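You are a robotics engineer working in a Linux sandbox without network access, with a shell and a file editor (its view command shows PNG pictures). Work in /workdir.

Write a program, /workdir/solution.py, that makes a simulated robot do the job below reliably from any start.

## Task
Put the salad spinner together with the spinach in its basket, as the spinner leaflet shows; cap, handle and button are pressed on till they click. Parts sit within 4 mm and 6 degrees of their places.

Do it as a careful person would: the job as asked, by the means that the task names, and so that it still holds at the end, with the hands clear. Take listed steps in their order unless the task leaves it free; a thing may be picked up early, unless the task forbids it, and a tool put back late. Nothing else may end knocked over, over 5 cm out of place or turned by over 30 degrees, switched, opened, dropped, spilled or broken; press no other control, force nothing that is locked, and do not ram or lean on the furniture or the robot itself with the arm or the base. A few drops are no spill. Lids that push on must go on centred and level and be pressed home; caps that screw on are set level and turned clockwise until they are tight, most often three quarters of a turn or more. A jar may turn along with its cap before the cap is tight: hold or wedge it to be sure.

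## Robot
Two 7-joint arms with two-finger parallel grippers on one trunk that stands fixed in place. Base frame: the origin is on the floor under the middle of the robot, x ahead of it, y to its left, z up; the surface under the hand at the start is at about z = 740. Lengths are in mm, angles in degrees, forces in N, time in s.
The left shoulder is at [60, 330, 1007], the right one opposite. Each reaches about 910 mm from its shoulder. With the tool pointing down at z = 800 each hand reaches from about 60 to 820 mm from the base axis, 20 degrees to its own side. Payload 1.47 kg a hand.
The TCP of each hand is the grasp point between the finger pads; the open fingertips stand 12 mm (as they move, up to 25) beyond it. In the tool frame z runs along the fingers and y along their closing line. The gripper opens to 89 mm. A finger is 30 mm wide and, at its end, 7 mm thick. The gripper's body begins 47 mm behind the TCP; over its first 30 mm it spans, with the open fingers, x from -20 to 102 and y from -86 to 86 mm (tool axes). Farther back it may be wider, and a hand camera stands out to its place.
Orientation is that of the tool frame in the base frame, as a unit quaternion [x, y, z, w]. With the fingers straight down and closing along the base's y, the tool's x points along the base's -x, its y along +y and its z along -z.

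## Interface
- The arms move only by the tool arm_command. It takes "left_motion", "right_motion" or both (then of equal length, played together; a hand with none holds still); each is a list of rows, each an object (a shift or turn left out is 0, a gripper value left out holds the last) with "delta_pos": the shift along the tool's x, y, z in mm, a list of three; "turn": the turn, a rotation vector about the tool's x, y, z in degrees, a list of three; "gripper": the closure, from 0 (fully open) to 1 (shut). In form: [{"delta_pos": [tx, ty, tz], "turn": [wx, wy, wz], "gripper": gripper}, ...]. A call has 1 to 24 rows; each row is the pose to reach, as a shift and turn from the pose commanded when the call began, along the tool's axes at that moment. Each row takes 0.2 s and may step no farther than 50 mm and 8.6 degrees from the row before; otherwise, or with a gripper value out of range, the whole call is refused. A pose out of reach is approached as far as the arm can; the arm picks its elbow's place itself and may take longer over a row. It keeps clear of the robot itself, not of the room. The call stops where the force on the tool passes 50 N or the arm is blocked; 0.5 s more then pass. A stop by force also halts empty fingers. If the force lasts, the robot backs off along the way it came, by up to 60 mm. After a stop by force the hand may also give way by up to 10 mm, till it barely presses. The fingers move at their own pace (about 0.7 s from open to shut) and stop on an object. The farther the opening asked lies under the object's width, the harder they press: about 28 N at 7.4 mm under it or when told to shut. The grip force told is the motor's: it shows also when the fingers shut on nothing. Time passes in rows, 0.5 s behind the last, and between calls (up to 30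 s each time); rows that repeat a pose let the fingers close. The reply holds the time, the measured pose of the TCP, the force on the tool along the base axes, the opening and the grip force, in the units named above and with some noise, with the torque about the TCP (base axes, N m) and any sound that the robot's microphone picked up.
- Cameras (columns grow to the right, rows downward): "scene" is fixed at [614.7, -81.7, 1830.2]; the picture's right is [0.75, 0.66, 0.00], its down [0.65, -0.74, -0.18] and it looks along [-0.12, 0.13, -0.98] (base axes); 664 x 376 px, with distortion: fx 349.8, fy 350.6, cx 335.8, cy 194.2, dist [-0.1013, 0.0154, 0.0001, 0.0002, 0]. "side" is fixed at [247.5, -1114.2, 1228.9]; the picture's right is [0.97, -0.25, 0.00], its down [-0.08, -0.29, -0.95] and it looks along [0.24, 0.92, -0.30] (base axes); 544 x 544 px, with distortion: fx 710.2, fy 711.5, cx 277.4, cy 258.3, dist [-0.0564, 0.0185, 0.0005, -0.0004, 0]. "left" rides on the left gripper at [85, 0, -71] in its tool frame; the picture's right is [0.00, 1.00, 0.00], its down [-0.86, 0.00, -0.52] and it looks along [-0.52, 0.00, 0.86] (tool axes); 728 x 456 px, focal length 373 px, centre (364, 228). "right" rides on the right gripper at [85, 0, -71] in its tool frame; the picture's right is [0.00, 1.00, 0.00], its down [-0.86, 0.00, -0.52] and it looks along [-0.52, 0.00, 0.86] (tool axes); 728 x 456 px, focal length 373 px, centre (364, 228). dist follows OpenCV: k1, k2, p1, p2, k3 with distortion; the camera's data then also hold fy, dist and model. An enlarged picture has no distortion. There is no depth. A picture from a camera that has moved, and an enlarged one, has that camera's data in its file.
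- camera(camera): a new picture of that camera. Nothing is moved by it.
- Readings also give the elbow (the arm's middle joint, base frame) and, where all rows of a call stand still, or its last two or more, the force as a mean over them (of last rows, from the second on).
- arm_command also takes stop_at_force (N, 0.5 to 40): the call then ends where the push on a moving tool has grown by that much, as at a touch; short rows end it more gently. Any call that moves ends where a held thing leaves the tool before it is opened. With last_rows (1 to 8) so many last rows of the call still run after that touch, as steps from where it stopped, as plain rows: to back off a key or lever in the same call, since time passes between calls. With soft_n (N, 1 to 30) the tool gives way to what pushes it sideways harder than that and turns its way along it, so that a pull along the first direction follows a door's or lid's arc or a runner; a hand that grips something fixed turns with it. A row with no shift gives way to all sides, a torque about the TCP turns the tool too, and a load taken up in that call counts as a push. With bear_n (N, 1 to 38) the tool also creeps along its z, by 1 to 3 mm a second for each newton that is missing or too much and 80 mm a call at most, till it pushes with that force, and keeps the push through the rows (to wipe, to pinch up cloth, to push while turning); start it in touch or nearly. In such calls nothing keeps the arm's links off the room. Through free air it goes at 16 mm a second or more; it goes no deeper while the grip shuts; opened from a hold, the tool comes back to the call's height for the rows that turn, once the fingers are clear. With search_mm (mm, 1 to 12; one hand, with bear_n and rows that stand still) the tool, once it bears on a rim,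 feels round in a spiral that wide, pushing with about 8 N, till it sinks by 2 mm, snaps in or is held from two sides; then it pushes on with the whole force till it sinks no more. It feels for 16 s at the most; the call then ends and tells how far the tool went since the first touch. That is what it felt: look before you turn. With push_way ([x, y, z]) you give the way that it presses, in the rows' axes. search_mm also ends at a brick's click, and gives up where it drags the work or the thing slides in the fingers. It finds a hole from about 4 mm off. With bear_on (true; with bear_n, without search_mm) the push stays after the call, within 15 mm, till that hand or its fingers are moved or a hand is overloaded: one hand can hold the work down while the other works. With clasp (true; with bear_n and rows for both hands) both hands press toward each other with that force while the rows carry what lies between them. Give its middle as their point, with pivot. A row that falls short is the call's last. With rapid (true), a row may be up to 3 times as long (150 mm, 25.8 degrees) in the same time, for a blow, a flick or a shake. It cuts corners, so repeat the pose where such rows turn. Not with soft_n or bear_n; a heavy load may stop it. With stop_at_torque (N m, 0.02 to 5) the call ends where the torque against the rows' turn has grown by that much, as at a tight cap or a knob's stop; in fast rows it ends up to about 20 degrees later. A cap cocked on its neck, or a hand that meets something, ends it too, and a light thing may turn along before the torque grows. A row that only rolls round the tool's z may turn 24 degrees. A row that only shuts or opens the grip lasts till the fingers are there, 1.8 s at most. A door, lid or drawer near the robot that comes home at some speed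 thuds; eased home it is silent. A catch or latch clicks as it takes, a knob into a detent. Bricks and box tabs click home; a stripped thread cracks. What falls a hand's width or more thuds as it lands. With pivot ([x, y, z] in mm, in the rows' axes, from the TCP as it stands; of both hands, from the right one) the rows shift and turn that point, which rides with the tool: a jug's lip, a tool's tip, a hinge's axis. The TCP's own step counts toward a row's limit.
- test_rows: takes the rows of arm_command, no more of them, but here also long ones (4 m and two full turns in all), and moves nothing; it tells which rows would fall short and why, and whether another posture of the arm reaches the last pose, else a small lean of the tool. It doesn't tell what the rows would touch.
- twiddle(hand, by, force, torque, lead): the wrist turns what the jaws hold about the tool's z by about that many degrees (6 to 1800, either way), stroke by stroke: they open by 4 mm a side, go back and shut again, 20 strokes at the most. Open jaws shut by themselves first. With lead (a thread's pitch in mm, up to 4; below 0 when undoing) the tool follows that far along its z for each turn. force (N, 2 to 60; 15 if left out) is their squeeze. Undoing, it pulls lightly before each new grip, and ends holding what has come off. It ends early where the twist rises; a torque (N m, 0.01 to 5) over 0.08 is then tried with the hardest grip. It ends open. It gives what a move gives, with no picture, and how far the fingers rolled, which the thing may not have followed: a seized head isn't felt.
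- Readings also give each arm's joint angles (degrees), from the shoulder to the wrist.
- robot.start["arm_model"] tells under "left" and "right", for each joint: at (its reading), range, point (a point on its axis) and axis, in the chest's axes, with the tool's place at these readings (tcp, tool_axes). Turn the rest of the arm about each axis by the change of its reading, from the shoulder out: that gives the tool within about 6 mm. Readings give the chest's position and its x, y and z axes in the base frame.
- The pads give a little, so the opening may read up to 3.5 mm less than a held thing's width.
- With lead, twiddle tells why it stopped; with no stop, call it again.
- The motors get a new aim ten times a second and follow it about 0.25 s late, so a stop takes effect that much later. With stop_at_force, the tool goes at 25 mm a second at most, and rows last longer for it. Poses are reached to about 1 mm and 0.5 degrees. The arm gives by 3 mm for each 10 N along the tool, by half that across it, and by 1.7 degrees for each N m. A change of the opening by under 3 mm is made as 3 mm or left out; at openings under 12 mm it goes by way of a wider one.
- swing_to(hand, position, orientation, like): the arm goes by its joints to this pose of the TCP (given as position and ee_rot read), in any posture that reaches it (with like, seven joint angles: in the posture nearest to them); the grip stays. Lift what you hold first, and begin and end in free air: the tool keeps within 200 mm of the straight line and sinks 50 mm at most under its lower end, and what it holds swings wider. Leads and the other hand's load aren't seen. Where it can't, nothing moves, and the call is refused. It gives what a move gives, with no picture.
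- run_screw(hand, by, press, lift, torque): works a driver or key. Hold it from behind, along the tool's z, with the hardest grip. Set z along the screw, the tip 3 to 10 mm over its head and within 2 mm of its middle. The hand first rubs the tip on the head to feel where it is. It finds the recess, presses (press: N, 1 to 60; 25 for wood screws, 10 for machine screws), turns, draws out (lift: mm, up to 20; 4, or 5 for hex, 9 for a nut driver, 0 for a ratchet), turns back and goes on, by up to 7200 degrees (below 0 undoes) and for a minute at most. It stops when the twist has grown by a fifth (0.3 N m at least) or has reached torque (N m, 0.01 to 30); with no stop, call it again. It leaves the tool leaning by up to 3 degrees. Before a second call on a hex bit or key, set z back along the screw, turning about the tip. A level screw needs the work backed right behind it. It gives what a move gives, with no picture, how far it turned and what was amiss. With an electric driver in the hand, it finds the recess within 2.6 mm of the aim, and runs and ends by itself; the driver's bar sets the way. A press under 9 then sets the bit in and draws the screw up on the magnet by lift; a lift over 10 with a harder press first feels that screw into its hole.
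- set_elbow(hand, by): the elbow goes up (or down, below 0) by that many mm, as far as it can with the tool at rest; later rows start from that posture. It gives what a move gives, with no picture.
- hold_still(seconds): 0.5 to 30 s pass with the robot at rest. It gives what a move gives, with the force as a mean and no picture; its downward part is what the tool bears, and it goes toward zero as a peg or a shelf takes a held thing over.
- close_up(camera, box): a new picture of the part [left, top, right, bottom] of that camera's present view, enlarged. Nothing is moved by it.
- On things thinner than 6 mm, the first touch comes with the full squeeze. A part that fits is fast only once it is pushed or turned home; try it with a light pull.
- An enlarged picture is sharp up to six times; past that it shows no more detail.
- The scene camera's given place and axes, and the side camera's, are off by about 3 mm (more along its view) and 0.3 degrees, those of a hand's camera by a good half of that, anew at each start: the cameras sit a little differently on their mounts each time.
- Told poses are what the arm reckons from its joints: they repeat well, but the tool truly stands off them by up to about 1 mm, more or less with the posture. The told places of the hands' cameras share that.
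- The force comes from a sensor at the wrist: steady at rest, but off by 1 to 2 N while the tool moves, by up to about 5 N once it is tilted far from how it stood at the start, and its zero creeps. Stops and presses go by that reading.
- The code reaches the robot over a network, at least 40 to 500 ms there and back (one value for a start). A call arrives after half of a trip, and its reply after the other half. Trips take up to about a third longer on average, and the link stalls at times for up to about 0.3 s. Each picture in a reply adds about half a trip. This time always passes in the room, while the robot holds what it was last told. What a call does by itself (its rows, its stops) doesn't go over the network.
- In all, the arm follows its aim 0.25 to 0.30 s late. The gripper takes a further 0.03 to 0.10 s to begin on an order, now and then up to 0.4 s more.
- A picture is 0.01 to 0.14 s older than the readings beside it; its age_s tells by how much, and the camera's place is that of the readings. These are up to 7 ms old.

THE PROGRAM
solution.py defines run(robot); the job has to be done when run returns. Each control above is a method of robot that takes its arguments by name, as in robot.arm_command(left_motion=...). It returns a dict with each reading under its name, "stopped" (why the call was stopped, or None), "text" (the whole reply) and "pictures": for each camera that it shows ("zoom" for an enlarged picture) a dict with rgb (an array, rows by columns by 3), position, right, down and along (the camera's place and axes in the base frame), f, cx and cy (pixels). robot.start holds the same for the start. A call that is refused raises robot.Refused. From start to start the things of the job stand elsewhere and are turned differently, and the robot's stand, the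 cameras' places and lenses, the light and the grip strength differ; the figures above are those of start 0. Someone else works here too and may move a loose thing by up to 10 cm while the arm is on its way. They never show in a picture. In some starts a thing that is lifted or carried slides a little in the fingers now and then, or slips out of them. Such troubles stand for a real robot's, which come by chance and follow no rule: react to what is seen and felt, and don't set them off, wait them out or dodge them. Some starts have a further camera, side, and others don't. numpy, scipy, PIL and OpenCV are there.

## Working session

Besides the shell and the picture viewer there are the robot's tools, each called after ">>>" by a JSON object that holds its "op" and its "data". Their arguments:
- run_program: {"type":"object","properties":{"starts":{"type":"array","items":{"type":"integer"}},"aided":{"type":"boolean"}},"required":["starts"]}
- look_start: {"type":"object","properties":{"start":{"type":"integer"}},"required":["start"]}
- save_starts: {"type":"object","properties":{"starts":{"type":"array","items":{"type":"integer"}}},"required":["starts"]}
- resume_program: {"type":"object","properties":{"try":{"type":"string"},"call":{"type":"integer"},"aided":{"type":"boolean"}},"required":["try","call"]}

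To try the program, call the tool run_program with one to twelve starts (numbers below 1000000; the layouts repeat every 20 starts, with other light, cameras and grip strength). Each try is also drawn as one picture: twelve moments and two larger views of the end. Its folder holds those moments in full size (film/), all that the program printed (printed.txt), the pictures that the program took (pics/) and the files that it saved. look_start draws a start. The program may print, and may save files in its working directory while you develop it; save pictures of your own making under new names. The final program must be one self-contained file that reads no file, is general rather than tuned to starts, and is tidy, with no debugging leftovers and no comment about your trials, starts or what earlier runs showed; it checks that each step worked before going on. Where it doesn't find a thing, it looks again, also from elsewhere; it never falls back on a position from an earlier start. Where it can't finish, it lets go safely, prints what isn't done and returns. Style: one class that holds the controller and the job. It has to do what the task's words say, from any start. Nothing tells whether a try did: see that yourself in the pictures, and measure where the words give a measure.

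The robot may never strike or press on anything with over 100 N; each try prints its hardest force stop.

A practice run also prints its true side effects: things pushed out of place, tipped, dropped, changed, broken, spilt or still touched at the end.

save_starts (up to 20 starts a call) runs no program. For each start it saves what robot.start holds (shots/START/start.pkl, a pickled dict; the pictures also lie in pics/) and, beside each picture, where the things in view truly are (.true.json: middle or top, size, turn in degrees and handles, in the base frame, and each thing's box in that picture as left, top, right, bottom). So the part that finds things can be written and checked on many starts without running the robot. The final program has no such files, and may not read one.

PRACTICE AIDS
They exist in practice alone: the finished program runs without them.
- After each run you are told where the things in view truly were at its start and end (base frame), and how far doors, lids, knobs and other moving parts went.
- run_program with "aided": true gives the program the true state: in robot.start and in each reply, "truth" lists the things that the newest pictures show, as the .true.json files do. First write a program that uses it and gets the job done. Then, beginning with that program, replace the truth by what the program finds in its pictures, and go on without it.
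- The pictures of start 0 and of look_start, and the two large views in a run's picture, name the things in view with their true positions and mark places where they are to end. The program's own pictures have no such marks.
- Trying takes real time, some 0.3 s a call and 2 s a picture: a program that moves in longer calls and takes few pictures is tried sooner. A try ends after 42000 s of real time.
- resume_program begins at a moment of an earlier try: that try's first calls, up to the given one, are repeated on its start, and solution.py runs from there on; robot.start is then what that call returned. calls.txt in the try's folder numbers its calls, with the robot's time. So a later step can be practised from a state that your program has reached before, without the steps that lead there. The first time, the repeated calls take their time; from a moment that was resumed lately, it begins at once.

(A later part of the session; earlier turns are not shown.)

```bash
cd /workdir && cat src/h_job.py
```

```text
# ------------------------------------------------------------------- the job

class SpinnerJob:
    """Finds the parts with the hand cameras and puts them together. Troubles are raised as RuntimeError."""

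    def __init__(self, robot):
        self.robot, self.state = robot, dict(robot.start)
        chest = frame(self.state['chest position'], np.transpose(self.state['chest axes']))
        self.shoulder = {hand: apply(chest, self.state['arm_model'][hand]['point'][1]) for hand in SIDE}
        self.lens = {hand: {} for hand in SIDE}
        self.bowl = Record(name='bowl', part=PARTS['bowl'], pose=None, taken=False, seated=True)
        self.steps = leaflet_steps()
        self.things = [self.bowl, *self.steps]
        self.named = {thing.name: thing for thing in self.things}
        self.ground, self.leaflet_foot = np.full(AREA, TRAY, np.float32), 0
        self.held, self.at_work, self.last_hand, self.shunned = None, None, 'left', []

    # ---- moving

    def tool(self, hand):
        return frame(self.state[hand + '_position'], Rotation.from_quat(self.state[hand + '_ee_rot']).as_matrix())

    def opening(self, hand):
        return self.state[hand + '_opening']

    def squeeze(self, hand):
        return self.state[hand + '_grip_force']

    def load(self, hand):
        return self.held.thing if self.held and self.held.hand == hand else None

    def command(self, hand, rows, **options):
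        """Play some rows. Returns why they were stopped, or None."""
        try:
            reply = self.robot.arm_command(**{hand + '_motion': rows}, **options)
        except self.robot.Refused as refusal:
            raise RuntimeError(f'a move was refused: {refusal}') from None
        self.state.update(reply)
        if self.at_work and re.search('heard:.*(snap|click)', reply['text']):
            self.at_work.clicked = True
        if self.load(hand):
            self.held.thing.pose = self.tool(hand) @ inverse(self.held.grip)
        return reply['stopped']

    def follow(self, hand, path, pace, **options):
        """Go through some poses at so many mm a row. Returns why the hand did not get to the last, or None."""
        while path:
            path = in_steps([self.tool(hand), *path], pace)
            shifts = [inverse(self.tool(hand)) @ pose for pose in path[:24]]
            rows = [{'delta_pos': shift[:3, 3].tolist(), 'turn': turn_of(shift).tolist()} for shift in shifts]
            stopped = self.command(hand, rows, **options)
            self.check_hold()
            if stopped and 'left the tool' not in stopped:
                return stopped
            if OUT_OF_REACH in self.state['text'] and max(gap(self.tool(hand), path[:24][-1])) > 2:
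                return OUT_OF_REACH
            path = path[1 + np.argmin([sum(gap(self.tool(hand), pose)) for pose in path]) if stopped else 24:]
        return None

    def move(self, hand, *path, pace=20):
        stopped = self.follow(hand, path, pace)
        if stopped:
            self.give_up(path[-1], f'the {hand} arm was stopped: {stopped}')

    def feel(self, hand, goal, pace=2.5, force=3):
        """Go gently towards a pose, till the hand touches something. Returns how far above it the hand is."""
        if self.follow(hand, [goal], pace, stop_at_force=force) == OUT_OF_REACH:
            self.give_up(goal, f'the {hand} arm cannot reach its goal')
        return self.tool(hand)[2, 3] - goal[2, 3]

    def give_up(self, goal, trouble):
        """Raise a trouble, and keep away from the pose at which it came."""
        self.shunned.append(goal)
        raise RuntimeError(trouble)

    def rise(self, hand, by):
        self.move(hand, shifted(self.tool(hand), by * Z), pace=10)

    def bear(self, hand, force, **options):
        """Push straight down with a force."""
        way = -self.tool(hand)[2, :3]
        self.command(hand, [{'delta_pos': [0, 0, 0]}] * 8, bear_n=force, push_way=way.tolist(), **options)

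    def set_fingers(self, hand, opening):
        if abs(opening - self.opening(hand)) > 1.5:
            self.command(hand, [{'gripper': float(np.clip(1 - opening / WIDEST, 0, 1))}])

    def relief(self, but=None):
        """A map of the heights of all that is known to be on the table."""
        heights = self.ground.copy()
        for thing in self.things:
            if thing.pose is not None and thing is not but:
                points = apply(thing.pose, thing.part.cloud)
                np.maximum.at(heights, cells(points), points[:, 2])
        return heights

    def overhead(self, hand, poses):
        """These poses, raised as far as the hand and its load need to pass over everything."""
        load, points = self.load(hand), hand_points(self.opening(hand))
        if load:
            points, floor = np.vstack([points, apply(inverse(self.held.grip), load.part.cloud[::7])]), TRAY + 5
        elif self.bowl.pose is None:
            floor = TABLE + 200
        else:
            floor = max(thing.pose[2, 3] + thing.part.height for thing in self.things if thing.seated)
        heights = np.maximum(widened(self.relief(but=load), 15), floor) + 18
        return [shifted(pose, max(0, sunk(heights, apply(pose, points))) * Z) for pose in poses]

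    def crossing(self, hand, goal):
        """Poses from the hand's to a goal, with the wrist turning the way round that its last joint allows."""
        start, shoulder = self.tool(hand), self.shoulder[hand]
        joint = -SIDE[hand] * self.state[hand + '_joint angles'][6]
        skew = wrap(joint - wrist_roll(shoulder, start))
        last = np.clip(wrap(wrist_roll(shoulder, goal) + skew), -172, 172)
        poses = [(start + share * (goal - start), joint + share * (last - joint)) for share in np.linspace(0, 1, 25)]
        return [rolled(shoulder, pose[:3, 3], unit(pose[:3, 2]), roll - skew) for pose, roll in poses]

    def travel(self, hand, goal, opening=None):
        """Rise above everything, cross over, and come down gently on a pose."""
        self.unwind(hand, 95)
        if not (self.cross(hand, goal) or self.cross(hand, goal)):
            self.unwind(hand, 0)
            if not self.cross(hand, goal):
                self.give_up(goal, f'the {hand} arm cannot reach its goal')
        if opening is not None:
            self.set_fingers(hand, opening)
        if self.tool(hand)[2, 3] > goal[2, 3] + 3 and self.feel(hand, goal, pace=5, force=6) > 4:
            self.give_up(goal, f'something is in the way of the {hand} hand')

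    def cross(self, hand, goal):
        """Cross over to a pose, with a load as low as may be. Returns whether the hand is then above that pose."""
        path, pace = self.crossing(hand, goal), 35
        if self.load(hand):
            low = [shifted(pose, min(0, path[0][2, 3] - pose[2, 3]) * Z) for pose in path[:-1]]
            path, pace = ramped(self.overhead(hand, [*low, goal])), 25
        else:
            path = self.overhead(hand, path)
        if path[0][2, 3] > self.tool(hand)[2, 3] + 3:
            self.follow(hand, path[:1], 20)
        if self.tool(hand)[2, 3] > path[0][2, 3] - 12 and self.follow(hand, path[1:], pace) not in (None, OUT_OF_REACH):
            raise RuntimeError(f'the {hand} arm has met something')
        distance, angle = gap(self.tool(hand), path[-1])
        return distance < 8 and angle < 4

    def unwind(self, hand, limit):
        """Swing an arm back to its plain posture if its upper arm is twisted by more than a limit."""
        rest = rolled(self.shoulder[hand], np.array([400, 260 * SIDE[hand], TABLE + 320]), -Z, 0)
        if abs(self.state[hand + '_joint angles'][2]) < limit:
            return
        if self.cross(hand, rest) or self.cross(hand, rest) or self.tool(hand)[2, 3] > TABLE + 200:
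            quaternion = Rotation.from_matrix(rest[:3, :3]).as_quat()
            try:
                self.state.update(self.robot.swing_to(hand=hand, position=rest[:3, 3].tolist(),
                                                      orientation=quaternion.tolist(), like=PLAIN_POSTURE))
            except self.robot.Refused:
                print(f'The {hand} arm keeps its posture.')

    def effort(self, hand, pose):
        """How awkward a pose is, counting against it that it has failed before."""
        failed = sum(distance < 150 and angle < 20 for distance, angle in (gap(pose, bad) for bad in self.shunned))
        return strain(self.shoulder[hand], pose) + 8 * failed

    def detour(self, hand, pose):
        """The cost of going to a pose: its effort, that of leaving it upwards, and the turn of the wrist."""
        shoulder = self.shoulder[hand]
        roll = wrist_roll(shoulder, pose) - wrist_roll(shoulder, self.tool(hand))
        return self.effort(hand, pose) + strain(shoulder, shifted(pose, 35 * Z)) + abs(roll) / 90

    def look_at(self, hand, place, distance, slant=0):
        """Bring a hand's camera over a place."""
        poses = [looking(place, distance, yaw, slant) for yaw in range(0, 360, 30)]
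        self.travel(hand, min(poses, key=lambda pose: self.detour(hand, pose)), WIDEST)

    def post(self, hand):
        """Where an idle hand waits, with its camera on the spinner."""
        return looking(self.bowl.pose[:3, 3] + 70 * Z, 450, -90 * SIDE[hand], 55)

    def hand_for(self, place):
        """The hand on the side of a place; the other one is sent to its post."""
        aside = place[1] - self.bowl.pose[1, 3]
        hand = self.last_hand if abs(aside) < 90 else 'left' if aside > 0 else 'right'
        self.park(OTHER[hand])
        return hand

    def park(self, hand):
        if gap(self.tool(hand), self.post(hand))[0] > 25:
            self.travel(hand, self.post(hand), WIDEST)

    # ---- seeing

    def photo(self, hand):
        picture = self.robot.camera(camera=hand)['pictures'][hand]
        return make_view(picture, self.tool(hand), self.opening(hand), **self.lens[hand])

    def zoom(self, hand, place, radius):
        """An enlarged view of what lies within a radius of a place."""
        local = apply(inverse(self.tool(hand) @ LENS), place)
        scale = FOCAL / max(local[2], 30)
        half = PICTURE / 2 * np.clip(2 * radius * scale / PICTURE[1], 1 / 6, 1)
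        middle = np.clip(scale * local[:2] + PICTURE / 2, half, PICTURE - half)
        box = np.round([*(middle - half), *(middle + half)]).astype(int).tolist()
        picture = self.robot.close_up(camera=hand, box=box)['pictures']['zoom']
        return make_view(picture, self.tool(hand), self.opening(hand), **self.lens[hand])

    def covering(self, thing):
        """The shapes and poses of what may hide a thing on the spinner."""
        return [(other.part.shape, other.pose) for other in self.things
                if other is not thing and other.name != 'spinach' and self.over_spinner(other)]

    def survey(self):
        """Look down on the table with both hands: fix the cameras, and find the bowl, the parts and the leaflet."""
        views = {}
        for hand in SIDE:
            self.travel(hand, looking(np.array([520, 260 * SIDE[hand], TRAY]), 430, 180, 0), WIDEST)
            picture = self.robot.camera(camera=hand)['pictures'][hand]
            raw = make_view(picture, self.tool(hand), self.opening(hand))
            self.lens[hand] = {'mount': camera_mount(raw), 'balance': colour_balance(raw)}
            views[hand] = make_view(picture, self.tool(hand), self.opening(hand), **self.lens[hand])
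        if not self.search(self.bowl, views, np.array([520, 0, TABLE]), 330):
            raise RuntimeError('the bowl is not to be seen')
        self.bowl.pose = upright([*self.bowl.pose[:2, 3], TABLE], LID_YAW)
        self.fence()
        for thing in self.steps:
            self.search(thing, views, np.array([520, 0, TRAY]), 650)
        self.fence()

    def fence(self):
        """Keep out of the leaflet's slope, which begins behind the bowl and behind all parts seen so far."""
        self.leaflet_foot = max(self.leaflet_foot, self.bowl.pose[0, 3] + 155, *(
            middle_of(thing)[0] + thing.part.radius + 15 for thing in self.steps
            if thing.pose is not None and abs(thing.pose[1, 3] - self.bowl.pose[1, 3]) < 290))
        x, y = np.indices(AREA) * CELL
        behind = np.abs(y - AREA[1] * CELL / 2 - self.bowl.pose[1, 3]) < 285
        self.ground = np.float32(np.clip(TABLE + 1.4 * (x - self.leaflet_foot) * behind, TRAY, TABLE + 275))

    def search(self, thing, views, centre, reach):
        """Look for a thing in wide views, and make sure of each likely spot in an enlarged one."""
        found = [(score, place, hand) for hand, view in views.items()
                 for score, place in spots(view, thing.part, centre, reach, most=7)
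                 if score > 0.22 and self.room_for(thing, place, view.origin)]
        found.sort(key=lambda spot: -spot[0])
        return any(self.identify(hand, thing, place) for _, place, hand in found[:4])

    def room_for(self, thing, place, eye):
        """Whether a place is not on the leaflet, nor seen through the spinner, nor that of another thing."""
        sight = place + (eye - place) * np.arange(0, 100, 20)[:, None] / (eye - place)[2]
        if self.bowl.pose is not None and np.hypot(*(sight - self.bowl.pose[:3, 3]).T[:2]).min() < 84:
            return False
        return self.ground[cells(place)] < TRAY + (120 if thing.taken else 40) and all(
            np.linalg.norm((middle_of(other) - place)[:2]) > min(other.part.radius, thing.part.radius)
            for other in self.things if other is not thing and other.pose is not None)

    def identify(self, hand, thing, place):
        """Measure a thing that may rest at a place. Returns whether it is there."""
        part = thing.part
        view = self.zoom(hand, place + part.height / 2 * Z, part.radius + 25)
        score, place = max(spots(view, part, place, 10, most=1), default=(0, place), key=lambda spot: spot[0])
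        if thing.name == 'spinach':
            return score > 0.5 and self.accept(thing, view, upright(place))
        pose, score = pose_near(view, part, place, self.covering(thing), thing.taken or thing.name == 'handle')
        return score > (0.4 if thing.name == 'gear' else 0.52) and self.accept(thing, view, pose)

    def accept(self, thing, view, pose):
        """Note a thing's pose if a view has its colour there. Returns whether it has."""
        if not coloured(view, thing.part, pose):
            return False
        turnable = thing.taken and thing.name in ('cap', 'button')
        thing.pose = right_way_up(view, thing.part, pose, self.covering(thing)) if turnable else pose
        return True

    def search_spinner(self, hand, thing):
        """Look for a part that has fallen onto the spinner. Returns whether it is there."""
        if thing.name == 'spinach':
            return False
        deck = [*self.bowl.pose[:2, 3], min(self.seat_of(thing)[2, 3], TABLE + 99)]
        for slant in (18, -8):
            self.look_at(hand, deck, 330, slant)
            found = spots(self.photo(hand), thing.part, deck, 80, most=4)
< truncated lines 281-413 >
...t down in the open: upright, or else lying."""
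        part, options = thing.part, []
        rates = {width: self.rater(hand, thing, width) for width in (thing.width, part.height)}
        for width, take in loose_grips(thing) if part.radius < 15 else ():
            grip, points = inverse(thing.pose) @ take, hand_points(width + 9)
            for pitch in range(-24, 67, 6) if rates[width](take) < 100 else ():
                rest = resting(part, np.zeros(3), pointing(0, pitch) @ grip[:3, :3].T)
                if apply(rest @ grip, points)[:, 2].min() > 1:
                    cost = np.interp(lean(rest), [0, 26, 27, 74, 75, 121, 122, 170, 180], [0, 8, 99, 99, 25, 30, 99, 99, 50])
                    options.append((cost + rates[width](take) + (180 - lean(take) + abs(pitch)) / 15, width, grip, rest))
        homes = [other.home for other in self.steps if other.seated and other.part.radius > 50]
        for cost, width, grip, rest in sorted(options, key=lambda option: option[0])[:60]:
            rests = [upright(home, yaw) @ rest for home in homes for yaw in range(0, 360, 30)]
            rest = min(rests, key=lambda pose: rates[width](pose @ grip) + apart(pose, thing.pose) / 100)
            if cost < 99 and rates[width](rest @ grip) < 100 and (rest[1, 3] - self.bowl.pose[1, 3]) * SIDE[hand] > 0:
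                return Record(hand=hand, thing=thing, width=width, grip=grip, rest=rest, tries=0)
        self.last_hand = OTHER[hand]
        raise RuntimeError(f'there is no way to take the {thing.name}')

    # ---- handling

    def check_hold(self):
        """Raise if the part that should be in the fingers is not."""
        if self.held and (self.squeeze(self.held.hand) < 0.6 or self.opening(self.held.hand) < 1.5):
            thing, self.held = self.held.thing, None
            raise RuntimeError(f'the {thing.name} has slipped out of the fingers')

    def grasp(self, hold):
        """Close the fingers on a part, on spinach only till it is felt. Returns whether the hold is as it should be."""
        if hold.thing.name != 'spinach':
            self.set_fingers(hold.hand, 0)
            return -4 < self.opening(hold.hand) - hold.width < 2.5
        for opening, enough in ((43.3, 2.5), (40, 2.5), (36.7, 1.2), (33.5, 1.2)):
            self.command(hold.hand, [{'gripper': 1 - opening / WIDEST}] * 3)
            if self.squeeze(hold.hand) > enough:
                return True
        return False

    def hover(self, hand, thing):
        """Plan a hold, bring the open fingers just above the part, and measure it from there. Returns the hold."""
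        for turn_known in (lean(thing.pose) < 30, True, True):
            hold = self.plan(hand, thing)
            goal, top = thing.pose @ hold.grip, apply(thing.pose, thing.part.cloud)[:, 2].max()
            self.travel(hand, shifted(goal, (top + 15 - apply(goal, fingertip(hold.width) * Z)[2]) * Z), hold.width + 9)
            if not self.inspect(hand, thing, turn_known=turn_known):
                break
            if gap(goal, thing.pose @ hold.grip)[1] < 12:
                return hold
        raise RuntimeError(f'the {thing.name} is no longer where it was')

    def take(self, hand, thing):
        hold = self.hover(hand, thing)
        goal = thing.pose @ hold.grip
        self.move(hand, shifted(goal, (self.tool(hand)[2, 3] - goal[2, 3] - 4) * Z), pace=4)
        if self.feel(hand, goal) > max(3, RIM + 1 - apply(goal, fingertip(hold.width) * Z)[2]):
            self.give_up(goal, f'the fingers cannot get down to the {thing.name}')
        if self.state['stopped']:
            self.rise(hand, 1.2)
        if not self.grasp(hold):
            self.set_fingers(hand, max(hold.width, self.opening(hand)) + 9)
            raise RuntimeError(f'the fingers do not close well on the {thing.name}')
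        if not thing.taken:
            thing.home = np.array([*thing.pose[:2, 3], TRAY])
        hold.grip, thing.taken, thing.clicked = inverse(thing.pose) @ self.tool(hand), True, False
        self.held, self.last_hand = hold, hand
        self.rise(hand, 20)

    def measure_hold(self):
        """See how the part sits in the fingers. Returns by how many mm or degrees it has slid or tilted."""
        hand, thing, before = self.held.hand, self.held.thing, self.held.thing.pose
        if thing.name == 'spinach':
            return 0
        part, axes = thing.part, self.tool(hand)[:3, :3]
        view = self.zoom(hand, middle_of(thing), part.radius + part.height / 3 + 12)
        spin = 4 * (thing.name != 'disc')
        pose, score = measure(view, part, [thing.pose], lattice(np.zeros(3), 4, 0.8, axes.T[:2]),
                              [2, 1, 1, 1, 2, spin], axes=axes, turn_known=thing.name != 'gear')
        if score < 0.55:
            pivot = frame(apply(thing.pose, [thing.at, 0, thing.middle]))
            turns = [*lattice(np.zeros(3), 9, 3, axes.T[:3 if spin else 2]), *lattice(np.zeros(3), 24, 3, axes.T[1:2])]
            guesses = [pivot @ frame(axes=turn(vector)) @ inverse(pivot) @ thing.pose for vector in turns]
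            other, better = measure(view, part, guesses, lattice(np.zeros(3), 13, 1, axes.T[::2]),
                                    [2, 1, 2, 2, 3, spin], axes=axes)
            if better > score + 0.05:
                pose, score = other, better
        if score > 0.3:
            thing.pose, self.held.grip = pose, inverse(pose) @ self.tool(hand)
        return max(apart(before, thing.pose), lean(inverse(before) @ thing.pose))

    def placing(self):
        hand, thing = self.held.hand, self.held.thing
        rate, now = self.rater(hand, thing, thing.width), self.tool(hand)
        return min(self.placings(thing, self.held.grip), key=lambda put: rate(put) + gap(now, put)[1] / 60)

    def sight_seat(self, hand, thing):
        """Measure a seat with the camera of the hand that holds its part. Returns whether it is seen."""
        base, mark = self.named[thing.base], thing.mark
        view = self.zoom(hand, apply(base.pose, mark.cloud.mean(0)), 48)
        pose, score = measure(view, mark, [base.pose], lattice(np.zeros(3), 6, 0.75),
                              [2, 2, 0.4, 0, 0, 5 * bool(mark.period)], self.covering(base), turn_known=False)
        if score > 0.35:
            base.pose = level(pose, base.pose[2, 3], bearing(base.pose[:3, 0]), mark.period)
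        return score > 0.35

    def put(self):
        hand, thing = self.held.hand, self.held.thing
        self.held.tries -= 1
        for _ in range(4):
            put = self.placing()
            if thing.mark:
                ahead = put[:3, 0] * [1, 1, 0]
                self.travel(hand, shifted(put, 40 * Z - ahead * (50 - (self.seat_of(thing) - put)[:3, 3] @ ahead)))
            else:
                self.travel(hand, self.overhead(hand, [put])[0])
            if self.measure_hold() > 3:
                continue
            if thing.mark and self.sight_seat(hand, thing) or not self.watch_spinner(OTHER[hand]):
                break
        else:
            raise RuntimeError(f'the {thing.name} and its seat do not stay where they are')
        put = min(self.placings(thing, self.held.grip), key=lambda pose: gap(pose, put)[1])
        height = self.tool(hand)[2, 3] - put[2, 3]
        self.move(hand, shifted(put, (height - 3) * Z), pace=12)
        self.move(hand, shifted(put, (height - 8) * Z), pace=3)
        if height > 45 and self.feel(hand, shifted(put, 28 * Z), pace=5, force=5) > 4:
            raise RuntimeError(f'something is in the way of the {thing.name}')
        self.insert(hand, thing, put)
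        self.let_go()

    def insert(self, hand, thing, put):
        """Lower a held part onto its seat; if it catches, let it slide in, then feel for the way in."""
        if thing.name == 'spinach':
            short, allowed = self.feel(hand, put, pace=2), 20
        else:
            short, allowed = self.feel(hand, shifted(put, -6 * Z), pace=2) - 6, 3.5
            for enough, options in ((2.5, {'soft_n': 1}), (allowed, {'search_mm': 4}))[:2 - self.held.tries]:
                if short > enough:
                    self.bear(hand, 7, **options)
                    self.bear(hand, 1, soft_n=1)
                    self.check_hold()
                    short = self.tool(hand)[2, 3] - put[2, 3]
        if short > allowed:
            self.rise(hand, 25)
            raise RuntimeError(f'the {thing.name} does not go onto its seat')

    def let_go(self):
        hold, self.held = self.held, None
        self.set_fingers(hold.hand, hold.width + (6 if hold.thing.name == 'spinach' else 9))
        self.rise(hold.hand, 30)

    def set_down(self):
        hand, goal = self.held.hand, self.held.rest @ self.held.grip
        self.travel(hand, shifted(goal, 20 * Z))
        self.feel(hand, shifted(goal, -10 * Z))
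        self.let_go()

    def confirm(self, hand, thing):
        """See whether a part sits on its seat, and count it to the spinner if it does. Returns whether it is seen."""
        if thing.name == 'spinach':
            return self.count_spinach(hand, thing)
        seat, part = self.seat_of(thing), thing.part
        thing.pose, thing.seated, last = seat, False, thing.pose
        self.look_at(hand, middle_of(thing), 190 + 1.3 * part.radius, slant=15)
        if not self.inspect(hand, thing, tilt=2, turn_known=False):
            thing.pose = last
            return False
        proud = thing.pose[2, 3] - seat[2, 3] + part.radius * np.radians(lean(thing.pose))
        twist = abs(wrap(bearing(thing.pose[:3, 0]) - bearing(seat[:3, 0]))) * (thing.name == 'wheel')
        if apart(thing.pose, seat) < 7 and proud < 4.2 and twist < 4:
            thing.pose = level(thing.pose, seat[2, 3], bearing(seat[:3, 0]), part.period)
            if not thing.mark:
                self.move_spinner(shifted(self.bowl.pose, (thing.pose - self.bowl.pose)[:3, 3] * [1, 1, 0]))
            thing.seated = True
        return True

    def count_spinach(self, hand, thing):
        """See whether one more bunch is in the basket, and choose a free seat for the next."""
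        basket, bunches = self.named['basket'].pose, [other for other in self.steps if other.name == 'spinach']
        self.look_at(hand, basket[:3, 3], 300)
        bearings = spinach_bearings(self.zoom(hand, basket[:3, 3], 65), basket)
        thing.seated = len(bearings) > sum(bunch.seated for bunch in bunches)
        free = max(range(0, 360, 5), key=lambda angle: min([120, *np.abs(wrap(np.subtract(bearings, angle)))]))
        for bunch in bunches:
            if bunch.seated and bearings:
                bunch.pose = upright(basket[:3, 3] + 33 * heading(bearings.pop(0)) + 3 * Z)
            else:
                bunch.seat = 31.5 * heading(free - bearing(basket[:3, 0])) + 8 * Z
        return thing.seated

    def gauge_base(self, thing):
        """Measure the part that is to carry a thing, with the hand that is going to bring it."""
        base, before = self.named[thing.base], self.named[thing.base].pose
        hand = self.hand_for(middle_of(thing) if thing.pose is not None else before[:3, 3])
        self.look_at(hand, middle_of(base), 190 + 1.5 * base.part.radius, slant=10)
        if self.inspect(hand, base, turn_known=False):
            base.pose = level(base.pose, before[2, 3], bearing(before[:3, 0]), base.part.period)
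        else:
            self.watch_spinner(OTHER[hand])

    def fetch(self, thing):
        """Find a part and take it, unless it turns out to be on its seat."""
        hand, fallen = self.last_hand, thing.taken and apart(thing.pose, self.bowl.pose) < 130
        if not (fallen and (self.confirm(hand, thing) or self.search_spinner(hand, thing))):
            if thing.name not in ('spinach', 'gear'):
                self.gauge_base(thing)
            hand = self.find(thing)
        if not thing.seated:
            self.take(hand, thing)

    def assemble(self, thing):
        """Bring a part onto its seat, from wherever it is now."""
        self.at_work = thing
        if self.held and not self.held.tries:
            self.set_down()
        if not self.held:
            self.fetch(thing)
        if self.held:
            if not self.held.tries:
                raise RuntimeError(f'the {thing.name} must first be set down in a better pose')
            self.put()
            self.confirm(self.last_hand, thing)
        if not thing.seated:
            raise RuntimeError(f'the {thing.name} is not seen on its seat')
        if thing.click and not thing.clicked:
            self.press(thing)

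    def press(self, thing):
        """Press a part down with the shut fingers, harder and harder, till it clicks."""
        place = apply(thing.pose, thing.part.height * Z) + fingertip(0) * Z
        hand, goal = min(((hand, frame(place, pointing(yaw))) for hand in SIDE for yaw in range(0, 360, 30)),
                         key=lambda choice: self.detour(*choice) + 4 * (choice[0] != self.last_hand))
        self.park(OTHER[hand])
        self.travel(hand, shifted(goal, 20 * Z), 0)
        self.move(hand, shifted(goal, 12 * Z), pace=3)
        if not 2 < self.feel(hand, shifted(goal, -6 * Z), pace=2) < 10:
            raise RuntimeError(f'the {thing.name} is not felt where it was seen')
        forces = []
        for force in (4, 8, 14, 20, 26, 32, 38):
            if not thing.clicked:
                self.bear(hand, force, soft_n=1)
                forces.append(force)
        for force in (*forces[-2::-1], 1):
            self.bear(hand, force, soft_n=1)
        self.rise(hand, 25)
        if not thing.clicked:
            raise RuntimeError(f'the {thing.name} does not click')

    # ---- the whole job

    def persist(self, action, *arguments):
        """Do something, and try again when there is trouble."""
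        for tries_left in range(11, -1, -1):
            try:
                return action(*arguments)
            except RuntimeError as trouble:
                if not tries_left:
                    raise
                print(f'Trying again: {trouble}.')

    def withdraw(self):
        """Put back what is still held, and take the hands clear."""
        if self.held:
            self.set_down()
        if self.bowl.pose is not None:
            for hand in SIDE:
                self.park(hand)

    def run(self):
        try:
            self.persist(self.survey)
            for thing in self.steps:
                self.persist(self.assemble, thing)
            print('The salad spinner is together.')
        except RuntimeError as trouble:
            missing = [thing.name for thing in self.steps if not thing.seated or thing.click and not thing.clicked]
            print(f'Stopped because {trouble}. Not yet in place:', ', '.join(missing))
        try:
            self.persist(self.withdraw)
        except RuntimeError as trouble:
            print(f'The hands may not be clear: {trouble}.')


def run(robot):
    SpinnerJob(robot).run()
```

```bash
cd /workdir && sed -n 275,420p src/h_job.py
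```

```text
        if thing.name == 'spinach':
            return False
        deck = [*self.bowl.pose[:2, 3], min(self.seat_of(thing)[2, 3], TABLE + 99)]
        for slant in (18, -8):
            self.look_at(hand, deck, 330, slant)
            found = spots(self.photo(hand), thing.part, deck, 80, most=4)
            found = [place for score, place in found if score > 0.15 and apart(frame(place), self.bowl.pose) < 90]
            if any(self.identify(hand, thing, place) for place in found[:2]):
                return True
        return False

    def inspect(self, hand, thing, reach=7, tilt=0.5, turn_known=True):
        """Measure a thing near where it is thought to be. Returns whether it is there."""
        part = thing.part
        view = self.zoom(hand, middle_of(thing), part.radius + part.height / 3 + reach + 5)
        if thing.name == 'spinach':
            return any(score > 0.4 and np.linalg.norm(place - thing.pose[:3, 3]) < reach
                       for score, place in spots(view, part, thing.pose[:3, 3], reach + 4, most=1))
        tilt = max(tilt, 2 * (lean(thing.pose) > 2))
        pose, score = measure(view, part, [thing.pose], lattice(np.zeros(3), reach, 1),
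                              [2, 2, 1 + tilt, tilt, tilt, 5 * bool(part.period or lean(thing.pose) > 5)],
                              self.covering(thing), turn_known=turn_known)
        return score > 0.4 and self.accept(thing, view, pose)

    def over_spinner(self, thing):
        return thing.pose is not None and self.bowl.pose is not None and apart(thing.pose, self.bowl.pose) < 120 and (
            thing.seated or middle_of(thing)[2] > TABLE + 60 or apart(thing.pose, self.bowl.pose) < 60)

    def find(self, thing):
        """Look for a loose part where it was last, then all over the table. Returns the hand that is to take it."""
        x, y = self.bowl.pose[:2, 3]
        places = [np.array([x + dx, y + side * dy, TRAY]) for dx, dy in ((-30, 270), (90, 430), (-130, 120), (110, 130))
                  for side in (1, -1)]
        if thing.pose is not None:
            last = np.array([*middle_of(thing)[:2], TRAY])
            places = [last, *sorted(places, key=lambda place: np.linalg.norm(place - last))]
        for place in places:
            hand = self.hand_for(place)
            self.unwind(hand, 35)
            self.look_at(hand, place, 400)
            view = self.photo(hand)
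            if self.search(thing, {hand: view}, place, 40) or self.search(thing, {hand: view}, place, 330):
                self.review(thing, hand, view)
                self.fence()
                return self.hand_for(middle_of(thing))
        raise RuntimeError(f'the {thing.name} is not to be seen')

    def review(self, thing, hand, view):
        """Follow up those of a thing's neighbours that are no longer where they were."""
        for other in self.steps:
            if other is not thing and not other.seated and other.pose is not None and apart(other.pose, thing.pose) < 220:
                place = np.array([*middle_of(other)[:2], TRAY])
                if max((score for score, _ in spots(view, other.part, place, 5, most=1)), default=1) < 0.2:
                    self.search(other, {hand: view}, place, 120)

    def watch_spinner(self, hand):
        """See from a hand's post whether the spinner has been moved, and follow it. Returns whether it has."""
        self.park(hand)
        pose = self.bowl_near(hand, self.bowl.pose)
        if pose is None:
            pose = self.bowl_near(hand, best_shift(self.photo(hand), BOWL_FROM_ASIDE.shape, [self.bowl.pose],
                                                   lattice(np.zeros(3), 130, 2.5), self.covering(self.bowl), blur=1.5))
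        if pose is None:
            raise RuntimeError('the spinner is not to be seen')
        if apart(pose, self.bowl.pose) < 4:
            return False
        before, top = self.bowl.pose, self.named['lid' if self.named['lid'].seated else 'disc']
        self.move_spinner(upright([*pose[:2, 3], TABLE], bearing(pose[:3, 0])))
        if top.seated:
            view = self.zoom(hand, middle_of(top), top.part.radius + 20)
            pose, score = measure(view, top.part, [top.pose], lattice(np.zeros(3), 8, 1), [2, 2, 1, 0, 0, 5],
                                  self.covering(top), turn_known=False)
            if score > 0.4:
                pose = level(pose, top.pose[2, 3], bearing(top.pose[:3, 0]), top.part.period)
                self.move_spinner(pose @ inverse(top.pose) @ self.bowl.pose)
        return apart(before, self.bowl.pose) > 4

    def bowl_near(self, hand, guess):
        view = self.zoom(hand, guess[:3, 3] + 45 * Z, 110)
        pose, score = measure(view, BOWL_FROM_ASIDE, [guess], lattice(np.zeros(3), 10, 1), [3, 3, 0.5, 0, 0, 0],
                              self.covering(self.bowl))
        return pose if score > 0.36 else None

    def move_spinner(self, pose):
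        """Note that the bowl has a new pose, and all that sits in it too."""
        change = pose @ inverse(self.bowl.pose)
        for thing in self.things:
            if thing.seated:
                thing.pose = change @ thing.pose

    # ---- planning

    def seat_of(self, thing):
        return self.named[thing.base].pose @ frame(thing.seat)

    def crowding(self, but, opening):
        """A function that rates how close a hand at a pose comes to the things on the table."""
        heights, points = self.relief(but), hand_points(opening)
        layers = [(widened(heights, margin), cost) for margin, cost in ((0, 100), (2, 8), (6, 3), (12, 1))]
        return lambda pose: sum(cost for layer, cost in layers if sunk(layer, apply(pose, points)) > 0.5)

    def placings(self, thing, grip):
        """The tool poses that put a part, held in some way, on its seat."""
        if thing.name == 'spinach':
            grip = frame(Z * (thing.middle + apply(inverse(grip), thing.middle * Z)[2]), pointing(0))
        return [pose @ grip for pose in spun(self.seat_of(thing), range(0, 360, thing.part.period or 15))]

    def rater(self, hand, thing, width):
        """A function that gives the cost of working at a tool pose with a part that is held where it is so wide."""
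        crowding, other_hand, known = self.crowding(thing, width + 9), self.post(OTHER[hand]), {}

        def rate(pose):
            key = (np.round(pose, 2) + 0.0).tobytes()
            if key not in known:
                high = posture(self.shoulder[hand], np.array([*pose[:2, 3], TABLE + 180]), pose[:3, 2])[0]
                elbow_room = gap(pose @ frame(-WRIST * Z), other_hand)[0]
                cost = self.effort(hand, pose) + 100 * (high > 646) + np.interp(elbow_room, [110, 130, 180], [100, 4, 0])
                known[key] = cost + (crowding(pose) if cost < 100 else 0)
            return known[key]
        return rate

    def plan(self, hand, thing):
        """The best way to hold a part, for taking it as it lies and for putting it on its seat."""
        rate, options = self.rater(hand, thing, thing.width), []
        for pitch, grip in grips(thing):
            take = thing.pose @ grip
            slant = 180 - lean(take)
            if slant < 50 and rate(take) < 100:
                roll = wrist_roll(self.shoulder[hand], take)
                cost = min(rate(put) + abs(wrist_roll(self.shoulder[hand], put) - roll) / 180
                           for put in self.placings(thing, grip))
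                options.append((cost + rate(take) + slant / 3 + 8 * abs(take[2, 1]) + 3 * (pitch < -45), grip))
        cost, grip = min(options, key=lambda option: option[0], default=(100, None))
        if cost < 100:
            return Record(hand=hand, thing=thing, width=thing.width, grip=grip, rest=thing.pose, tries=2)
        return self.plan_righting(hand, thing)

    def plan_righting(self, hand, thing):
        """How to take a small part that lies badly, and how to set it down in the open: upright, or else lying."""
        part, options = thing.part, []
        rates = {width: self.rater(hand, thing, width) for width in (thing.width, part.height)}
        for width, take in loose_grips(thing) if part.radius < 15 else ():
            grip, points = inverse(thing.pose) @ take, hand_points(width + 9)
            for pitch in range(-24, 67, 6) if rates[width](take) < 100 else ():
                rest = resting(part, np.zeros(3), pointing(0, pitch) @ grip[:3, :3].T)
                if apply(rest @ grip, points)[:, 2].min() > 1:
```

```bash
cd /workdir && cat src/a_geometry.py src/b_shapes.py src/c_parts.py
```

```text
import re
from itertools import product
from types import SimpleNamespace as Record

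import cv2
import numpy as np
from scipy import ndimage
from scipy.spatial.transform import Rotation

# ------------------------------------------------------------------ geometry

X, Y, Z = np.eye(3)


def unit(v):
    return v / np.maximum(np.linalg.norm(v, axis=-1, keepdims=True), 1e-12)


def turn(vector):
    """Rotation matrix of a rotation vector in degrees."""
    return Rotation.from_rotvec(vector, degrees=True).as_matrix()


def turn_of(matrix):
    return Rotation.from_matrix(matrix[:3, :3]).as_rotvec(degrees=True)


def frame(place=(0, 0, 0), axes=np.eye(3)):
    pose = np.eye(4)
    pose[:3, :3], pose[:3, 3] = axes, place
    return pose


def upright(place, yaw=0.0):
    return frame(place, turn(yaw * Z))


def inverse(pose):
    return frame(-pose[:3, :3].T @ pose[:3, 3], pose[:3, :3].T)


def apply(pose, points):
    return np.asarray(points, float) @ pose[:3, :3].T + pose[:3, 3]


def shifted(pose, by):
    return frame(pose[:3, 3] + by, pose[:3, :3])


def bearing(v):
    return np.degrees(np.arctan2(v[1], v[0]))


def heading(angle):
    return np.array([np.cos(np.radians(angle)), np.sin(np.radians(angle)), 0.0])


def wrap(angle, period=360.0):
    return (angle + period / 2) % period - period / 2


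def lean(pose):
    """Angle between a thing's own axis and the vertical."""
    return np.degrees(np.arccos(np.clip(pose[2, 2], -1, 1)))


def apart(a, b):
    """Level distance between two poses."""
    return np.linalg.norm(a[:2, 3] - b[:2, 3])


# -------------------------------------------------------------- shape models

GRAIN = 0.25


def ring(sides, start=0.0):
    return np.array([heading(start + 360 * i / sides)[:2] for i in range(sides)])


def cogs(teeth, root, tip_width, root_width):
    """Outline of a gear of tip radius 1 that has a tooth on its x axis."""
    tooth = np.array([[root, -root_width], [1, -tip_width], [1, tip_width], [root, root_width]])
    return np.vstack([tooth @ turn(360 * i / teeth * Z)[:2, :2].T for i in range(teeth)])


SQUARE = ring(4, 45) * np.sqrt(2)


def loft(profile, outline=ring(48), at=(0, 0), spacing=0.6, solid=True):
    """A body swept from an outline, scaled by a profile of (radius, height) that runs up its outside.

    It holds points along all edges of its mesh with the normals of the two faces that meet there,
    and a raster of its section for tests of what it hides."""
    profile, centre = np.array(profile, float), np.array([*at, 0.0])
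    grid = np.dstack([profile[:, :1] * outline[:, 0], profile[:, :1] * outline[:, 1],
                      np.repeat(profile[:, 1:], len(outline), 1)])
    beside = np.roll(grid, -1, 1)
    normals = unit(np.cross(beside[1:] - grid[:-1], grid[1:] - beside[:-1]))
    edges = [(grid[1:-1], beside[1:-1], normals[:-1], normals[1:]),
             (grid[:-1], grid[1:], np.roll(normals, 1, 1), normals)]
    start, end, one, other = (np.vstack([e[k].reshape(-1, 3) for e in edges]) for k in range(4))
    count = np.ceil(np.linalg.norm(end - start, axis=1) / spacing).astype(int)
    edge = np.repeat(np.arange(len(count)), count)
    share = np.concatenate([(np.arange(n) + 0.5) / max(n, 1) for n in count])[:, None]
    floor = profile[:, 1].min()
    corners = np.round((profile - [0, floor]) / GRAIN).astype(np.int32)
    section = cv2.fillPoly(np.zeros(corners.max(0)[::-1] + 2, np.uint8), [corners], int(solid))
    dense = np.vstack([np.linspace(a, b, 12) for a, b in zip(outline, np.roll(outline, -1, 0))])
    return Record(points=start[edge] + share * (end - start)[edge] + centre, along=unit(end - start)[edge],
                  one=one[edge], other=other[edge], centre=centre, floor=floor,
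                  section=cv2.erode(section, np.ones((3, 3), np.uint8)) > 0,
                  angles=np.arctan2(dense[:, 1], dense[:, 0]), radii=np.linalg.norm(dense, axis=1))


def inside(body, points):
    local = points - body.centre
    row = np.round((local[..., 2] - body.floor) / GRAIN).astype(int)
    reach = np.hypot(local[..., 0], local[..., 1])
    near = (row >= 0) & (row < body.section.shape[0]) & (reach < body.section.shape[1] * GRAIN * body.radii.max())
    scale = np.interp(np.arctan2(local[near][:, 1], local[near][:, 0]), body.angles, body.radii, period=2 * np.pi)
    column = np.minimum(np.round(reach[near] / scale / GRAIN).astype(int), body.section.shape[1] - 1)
    near[near] = body.section[row[near], column]
    return near


def fingertip(opening):
    """How far the fingertips stand beyond the TCP."""
    return np.sqrt(55.0 ** 2 - (opening / 2 - 9) ** 2) - 30.0


def finger_boxes(opening):
    """The finger on the tool's +y side as boxes (low corner, high corner)."""
    half, tip = opening / 2, fingertip(opening)
    return np.array([[[-15.5, half, tip - 40], [15.5, half + 6.5, tip]],
                     [[-9, half + 6, tip - 55], [9, half + 14, tip - 8]],
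                     [[-14, half + 1, tip - 75], [14, half + 17, tip - 40]]])


def hidden(view, points, bodies):
    """Which points the given (shape, pose) pairs or the fingers hide from a view."""
    steps = np.concatenate([np.arange(0.8, 20, 0.8), np.arange(20, 130, 1.8)])
    rays = points[:, None] + unit(view.origin - points)[:, None] * steps[:, None]
    covered = np.zeros(len(points), bool)
    for shape, pose in bodies:
        local = apply(inverse(pose), rays)
        for body in shape:
            covered |= inside(body, local).any(1)
    return covered | behind_fingers(view, points)


def behind_fingers(view, points, margin=1.2):
    covered = np.zeros(points.shape[:-1], bool)
    if view.tool is None:
        return covered
    eye = apply(inverse(view.tool), view.origin)
    way = apply(inverse(view.tool), points) - eye + 1e-6
    for box in finger_boxes(view.opening):
        for side in (1, -1):
            low, high = np.sort(box * [1, side, 1], 0)
            a, b = (low - margin - eye) / way, (high + margin - eye) / way
            enter, leave = np.minimum(a, b).max(-1), np.maximum(a, b).min(-1)
            covered |= (enter < leave) & (enter < 1) & (leave > 0)
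    return covered


def contour(view, shape, pose, others=(), most=500):
    """The points of a shape's outlines and creases that a view shows, and their directions."""
    eye = apply(inverse(pose), view.origin)
    points, along = [], []
    for body in shape:
        sight = unit(eye - body.points)
        a, b = (sight * body.one).sum(1), (sight * body.other).sum(1)
        sharp = (body.one * body.other).sum(1) < 0.78
        keep = ((a * b < 0) | (sharp & (a > 0) & (b > 0))) & (np.abs((sight * body.along).sum(1)) < 0.97)
        points.append(body.points[keep])
        along.append(body.along[keep])
    points, along = np.vstack(points), np.vstack(along)
    shown = np.flatnonzero(in_picture(view, project(view, apply(pose, points)), 6))
    shown = shown[np.linspace(0, len(shown) - 1, min(len(shown), most)).astype(int)]
    shown = shown[~hidden(view, apply(pose, points[shown]), [(shape, pose), *others])]
    return points[shown], along[shown]
# ---------------------------------------------------------------- the parts

def rounded(radius, top, fillet):
    """Profile of a rounded upper edge and of the top behind it."""
    return [*((radius + fillet * (np.cos(a) - 1), top + fillet * (np.sin(a) - 1))
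              for a in np.linspace(0, np.pi / 2, 5)), (0, top)]


def toothed(teeth, tip, root, height):
    return loft([(0, 0), (tip, 0), (tip, height), (0, height)], cogs(teeth, root / tip, 0.9 / tip, 1.9 / tip))


def part(colour, hull, body, key=(), pitch=0, period=0):
    """colour and hull (corners of the outer profile) serve to spot it. body is its main piece, which repeats
    every pitch degrees; key holds the pieces that tell its turn, which repeats every period degrees."""
    points = np.vstack([piece.points for piece in (*body, *key)])
    return Record(colour=colour, hull=np.array(hull, float), body=body, key=list(key), shape=[*body, *key],
                  pitch=pitch, period=period, radius=np.hypot(*points.T[:2]).max(), height=points[:, 2].max(),
                  cloud=points[np.unique(np.round(points / 1.5), axis=0, return_index=True)[1]])


FINE = ring(96)
SOCKET, AXLE, CRANK = -50.0, 42.0, 21.0

PARTS = {
    'bowl': part('white', [(16, 4), (16, 8)], [
        loft([(0, 4), (16, 4), (16, 8), (5, 8), (5, 18.8), (1.5, 24), (0, 24)]),
        loft([(86, 94.5), (86, 95), (83.5, 95), (83.5, 94.5)], FINE)]),
    'basket': part('green', [(58, 0), (74, 72)], [
        loft([(5.7, 0), (58, 0), (73, 66), (74, 72), (71, 72), (55.5, 3), (10.5, 3), (10.5, 14.3), (5.7, 14.3),
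              (5.7, 0)], FINE)]),
    'spinach': part('leaf', [(20, 8), (20, 30), (12, 40)], [loft([(0, 0), (14, 0), (20, 6), *rounded(20, 40, 8)])]),
    'disc': part('white', [(75, 6), (75, 8)], [
        loft([(0, 0), (67.4, 0), (69.3, 4), (69.3, 6), (75, 6), (75, 8), (12, 8), (12, 18), (7, 18), (7, 22),
              (6, 23), (0, 23)], FINE)], [
        loft([(4, 23), (4, 39), (2, 43), (0, 43)], SQUARE)], period=90),
    'lid': part('green', [(89, 6), (89, 10)], [
        loft([(7.8, 6), (79, 0), (81, 4), (81, 6), (89, 6), (89, 9), (88, 10), (7.8, 10), (7.8, 6)], FINE)], [
        loft([(16.5, 10), (14.5, 10), (14.5, 25.2), (13.7, 26), (9.5, 26), (9.5, 10)], at=(SOCKET, 0)),
        loft([(7, 10), (5, 10), (5, 24), (3.5, 24), (3.5, 30.5), (2, 33), (0, 33)], at=(AXLE, 0))], period=360),
    'gear': part('orange', [(12, 0), (12, 16)], [toothed(12, 13, 10.4, 16)], [
        loft([(6.5, 16), (4.45, 16), (4.45, 0)], SQUARE, solid=False)], pitch=30, period=90),
    'wheel': part('white', [(29.5, 13)], [
        toothed(30, 30.7, 28.1, 13), loft([(7.5, 13), (5.5, 13), (5.5, 0)], solid=False)], [
        loft([(5.5, 13), (3.5, 13), (3.5, 24.4), (2, 27), (0, 27)], at=(CRANK, 0))], pitch=12, period=360),
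    'cap': part('black', [(9.5, 0), (9.5, 14)], [
        loft([(0, 10), (3.7, 10), (3.7, 1.5), (5.2, 0), (9.5, 0), *rounded(9.5, 15, 2)])]),
    'handle': part('green', [(14, 6), (14, 18)], [
        loft([(0, 0), (9, 0), (9, 18.6), (11.5, 22.8), *rounded(11.5, 36, 4)])]),
    'button': part('red', [(9, 0), (13, 20), (13, 28)], [
        loft([(0, 0), (7, 0), (9, 2.7), (9, 20), (13, 20), *rounded(13, 30, 2.7)])]),
}
BOWL_FROM_ASIDE = part('white', [], [
    loft([(0, 0), (62, 0), (73, 10), (80, 32), (86, 95), (83.5, 95), (83.5, 94.5)], FINE, solid=False)])
```

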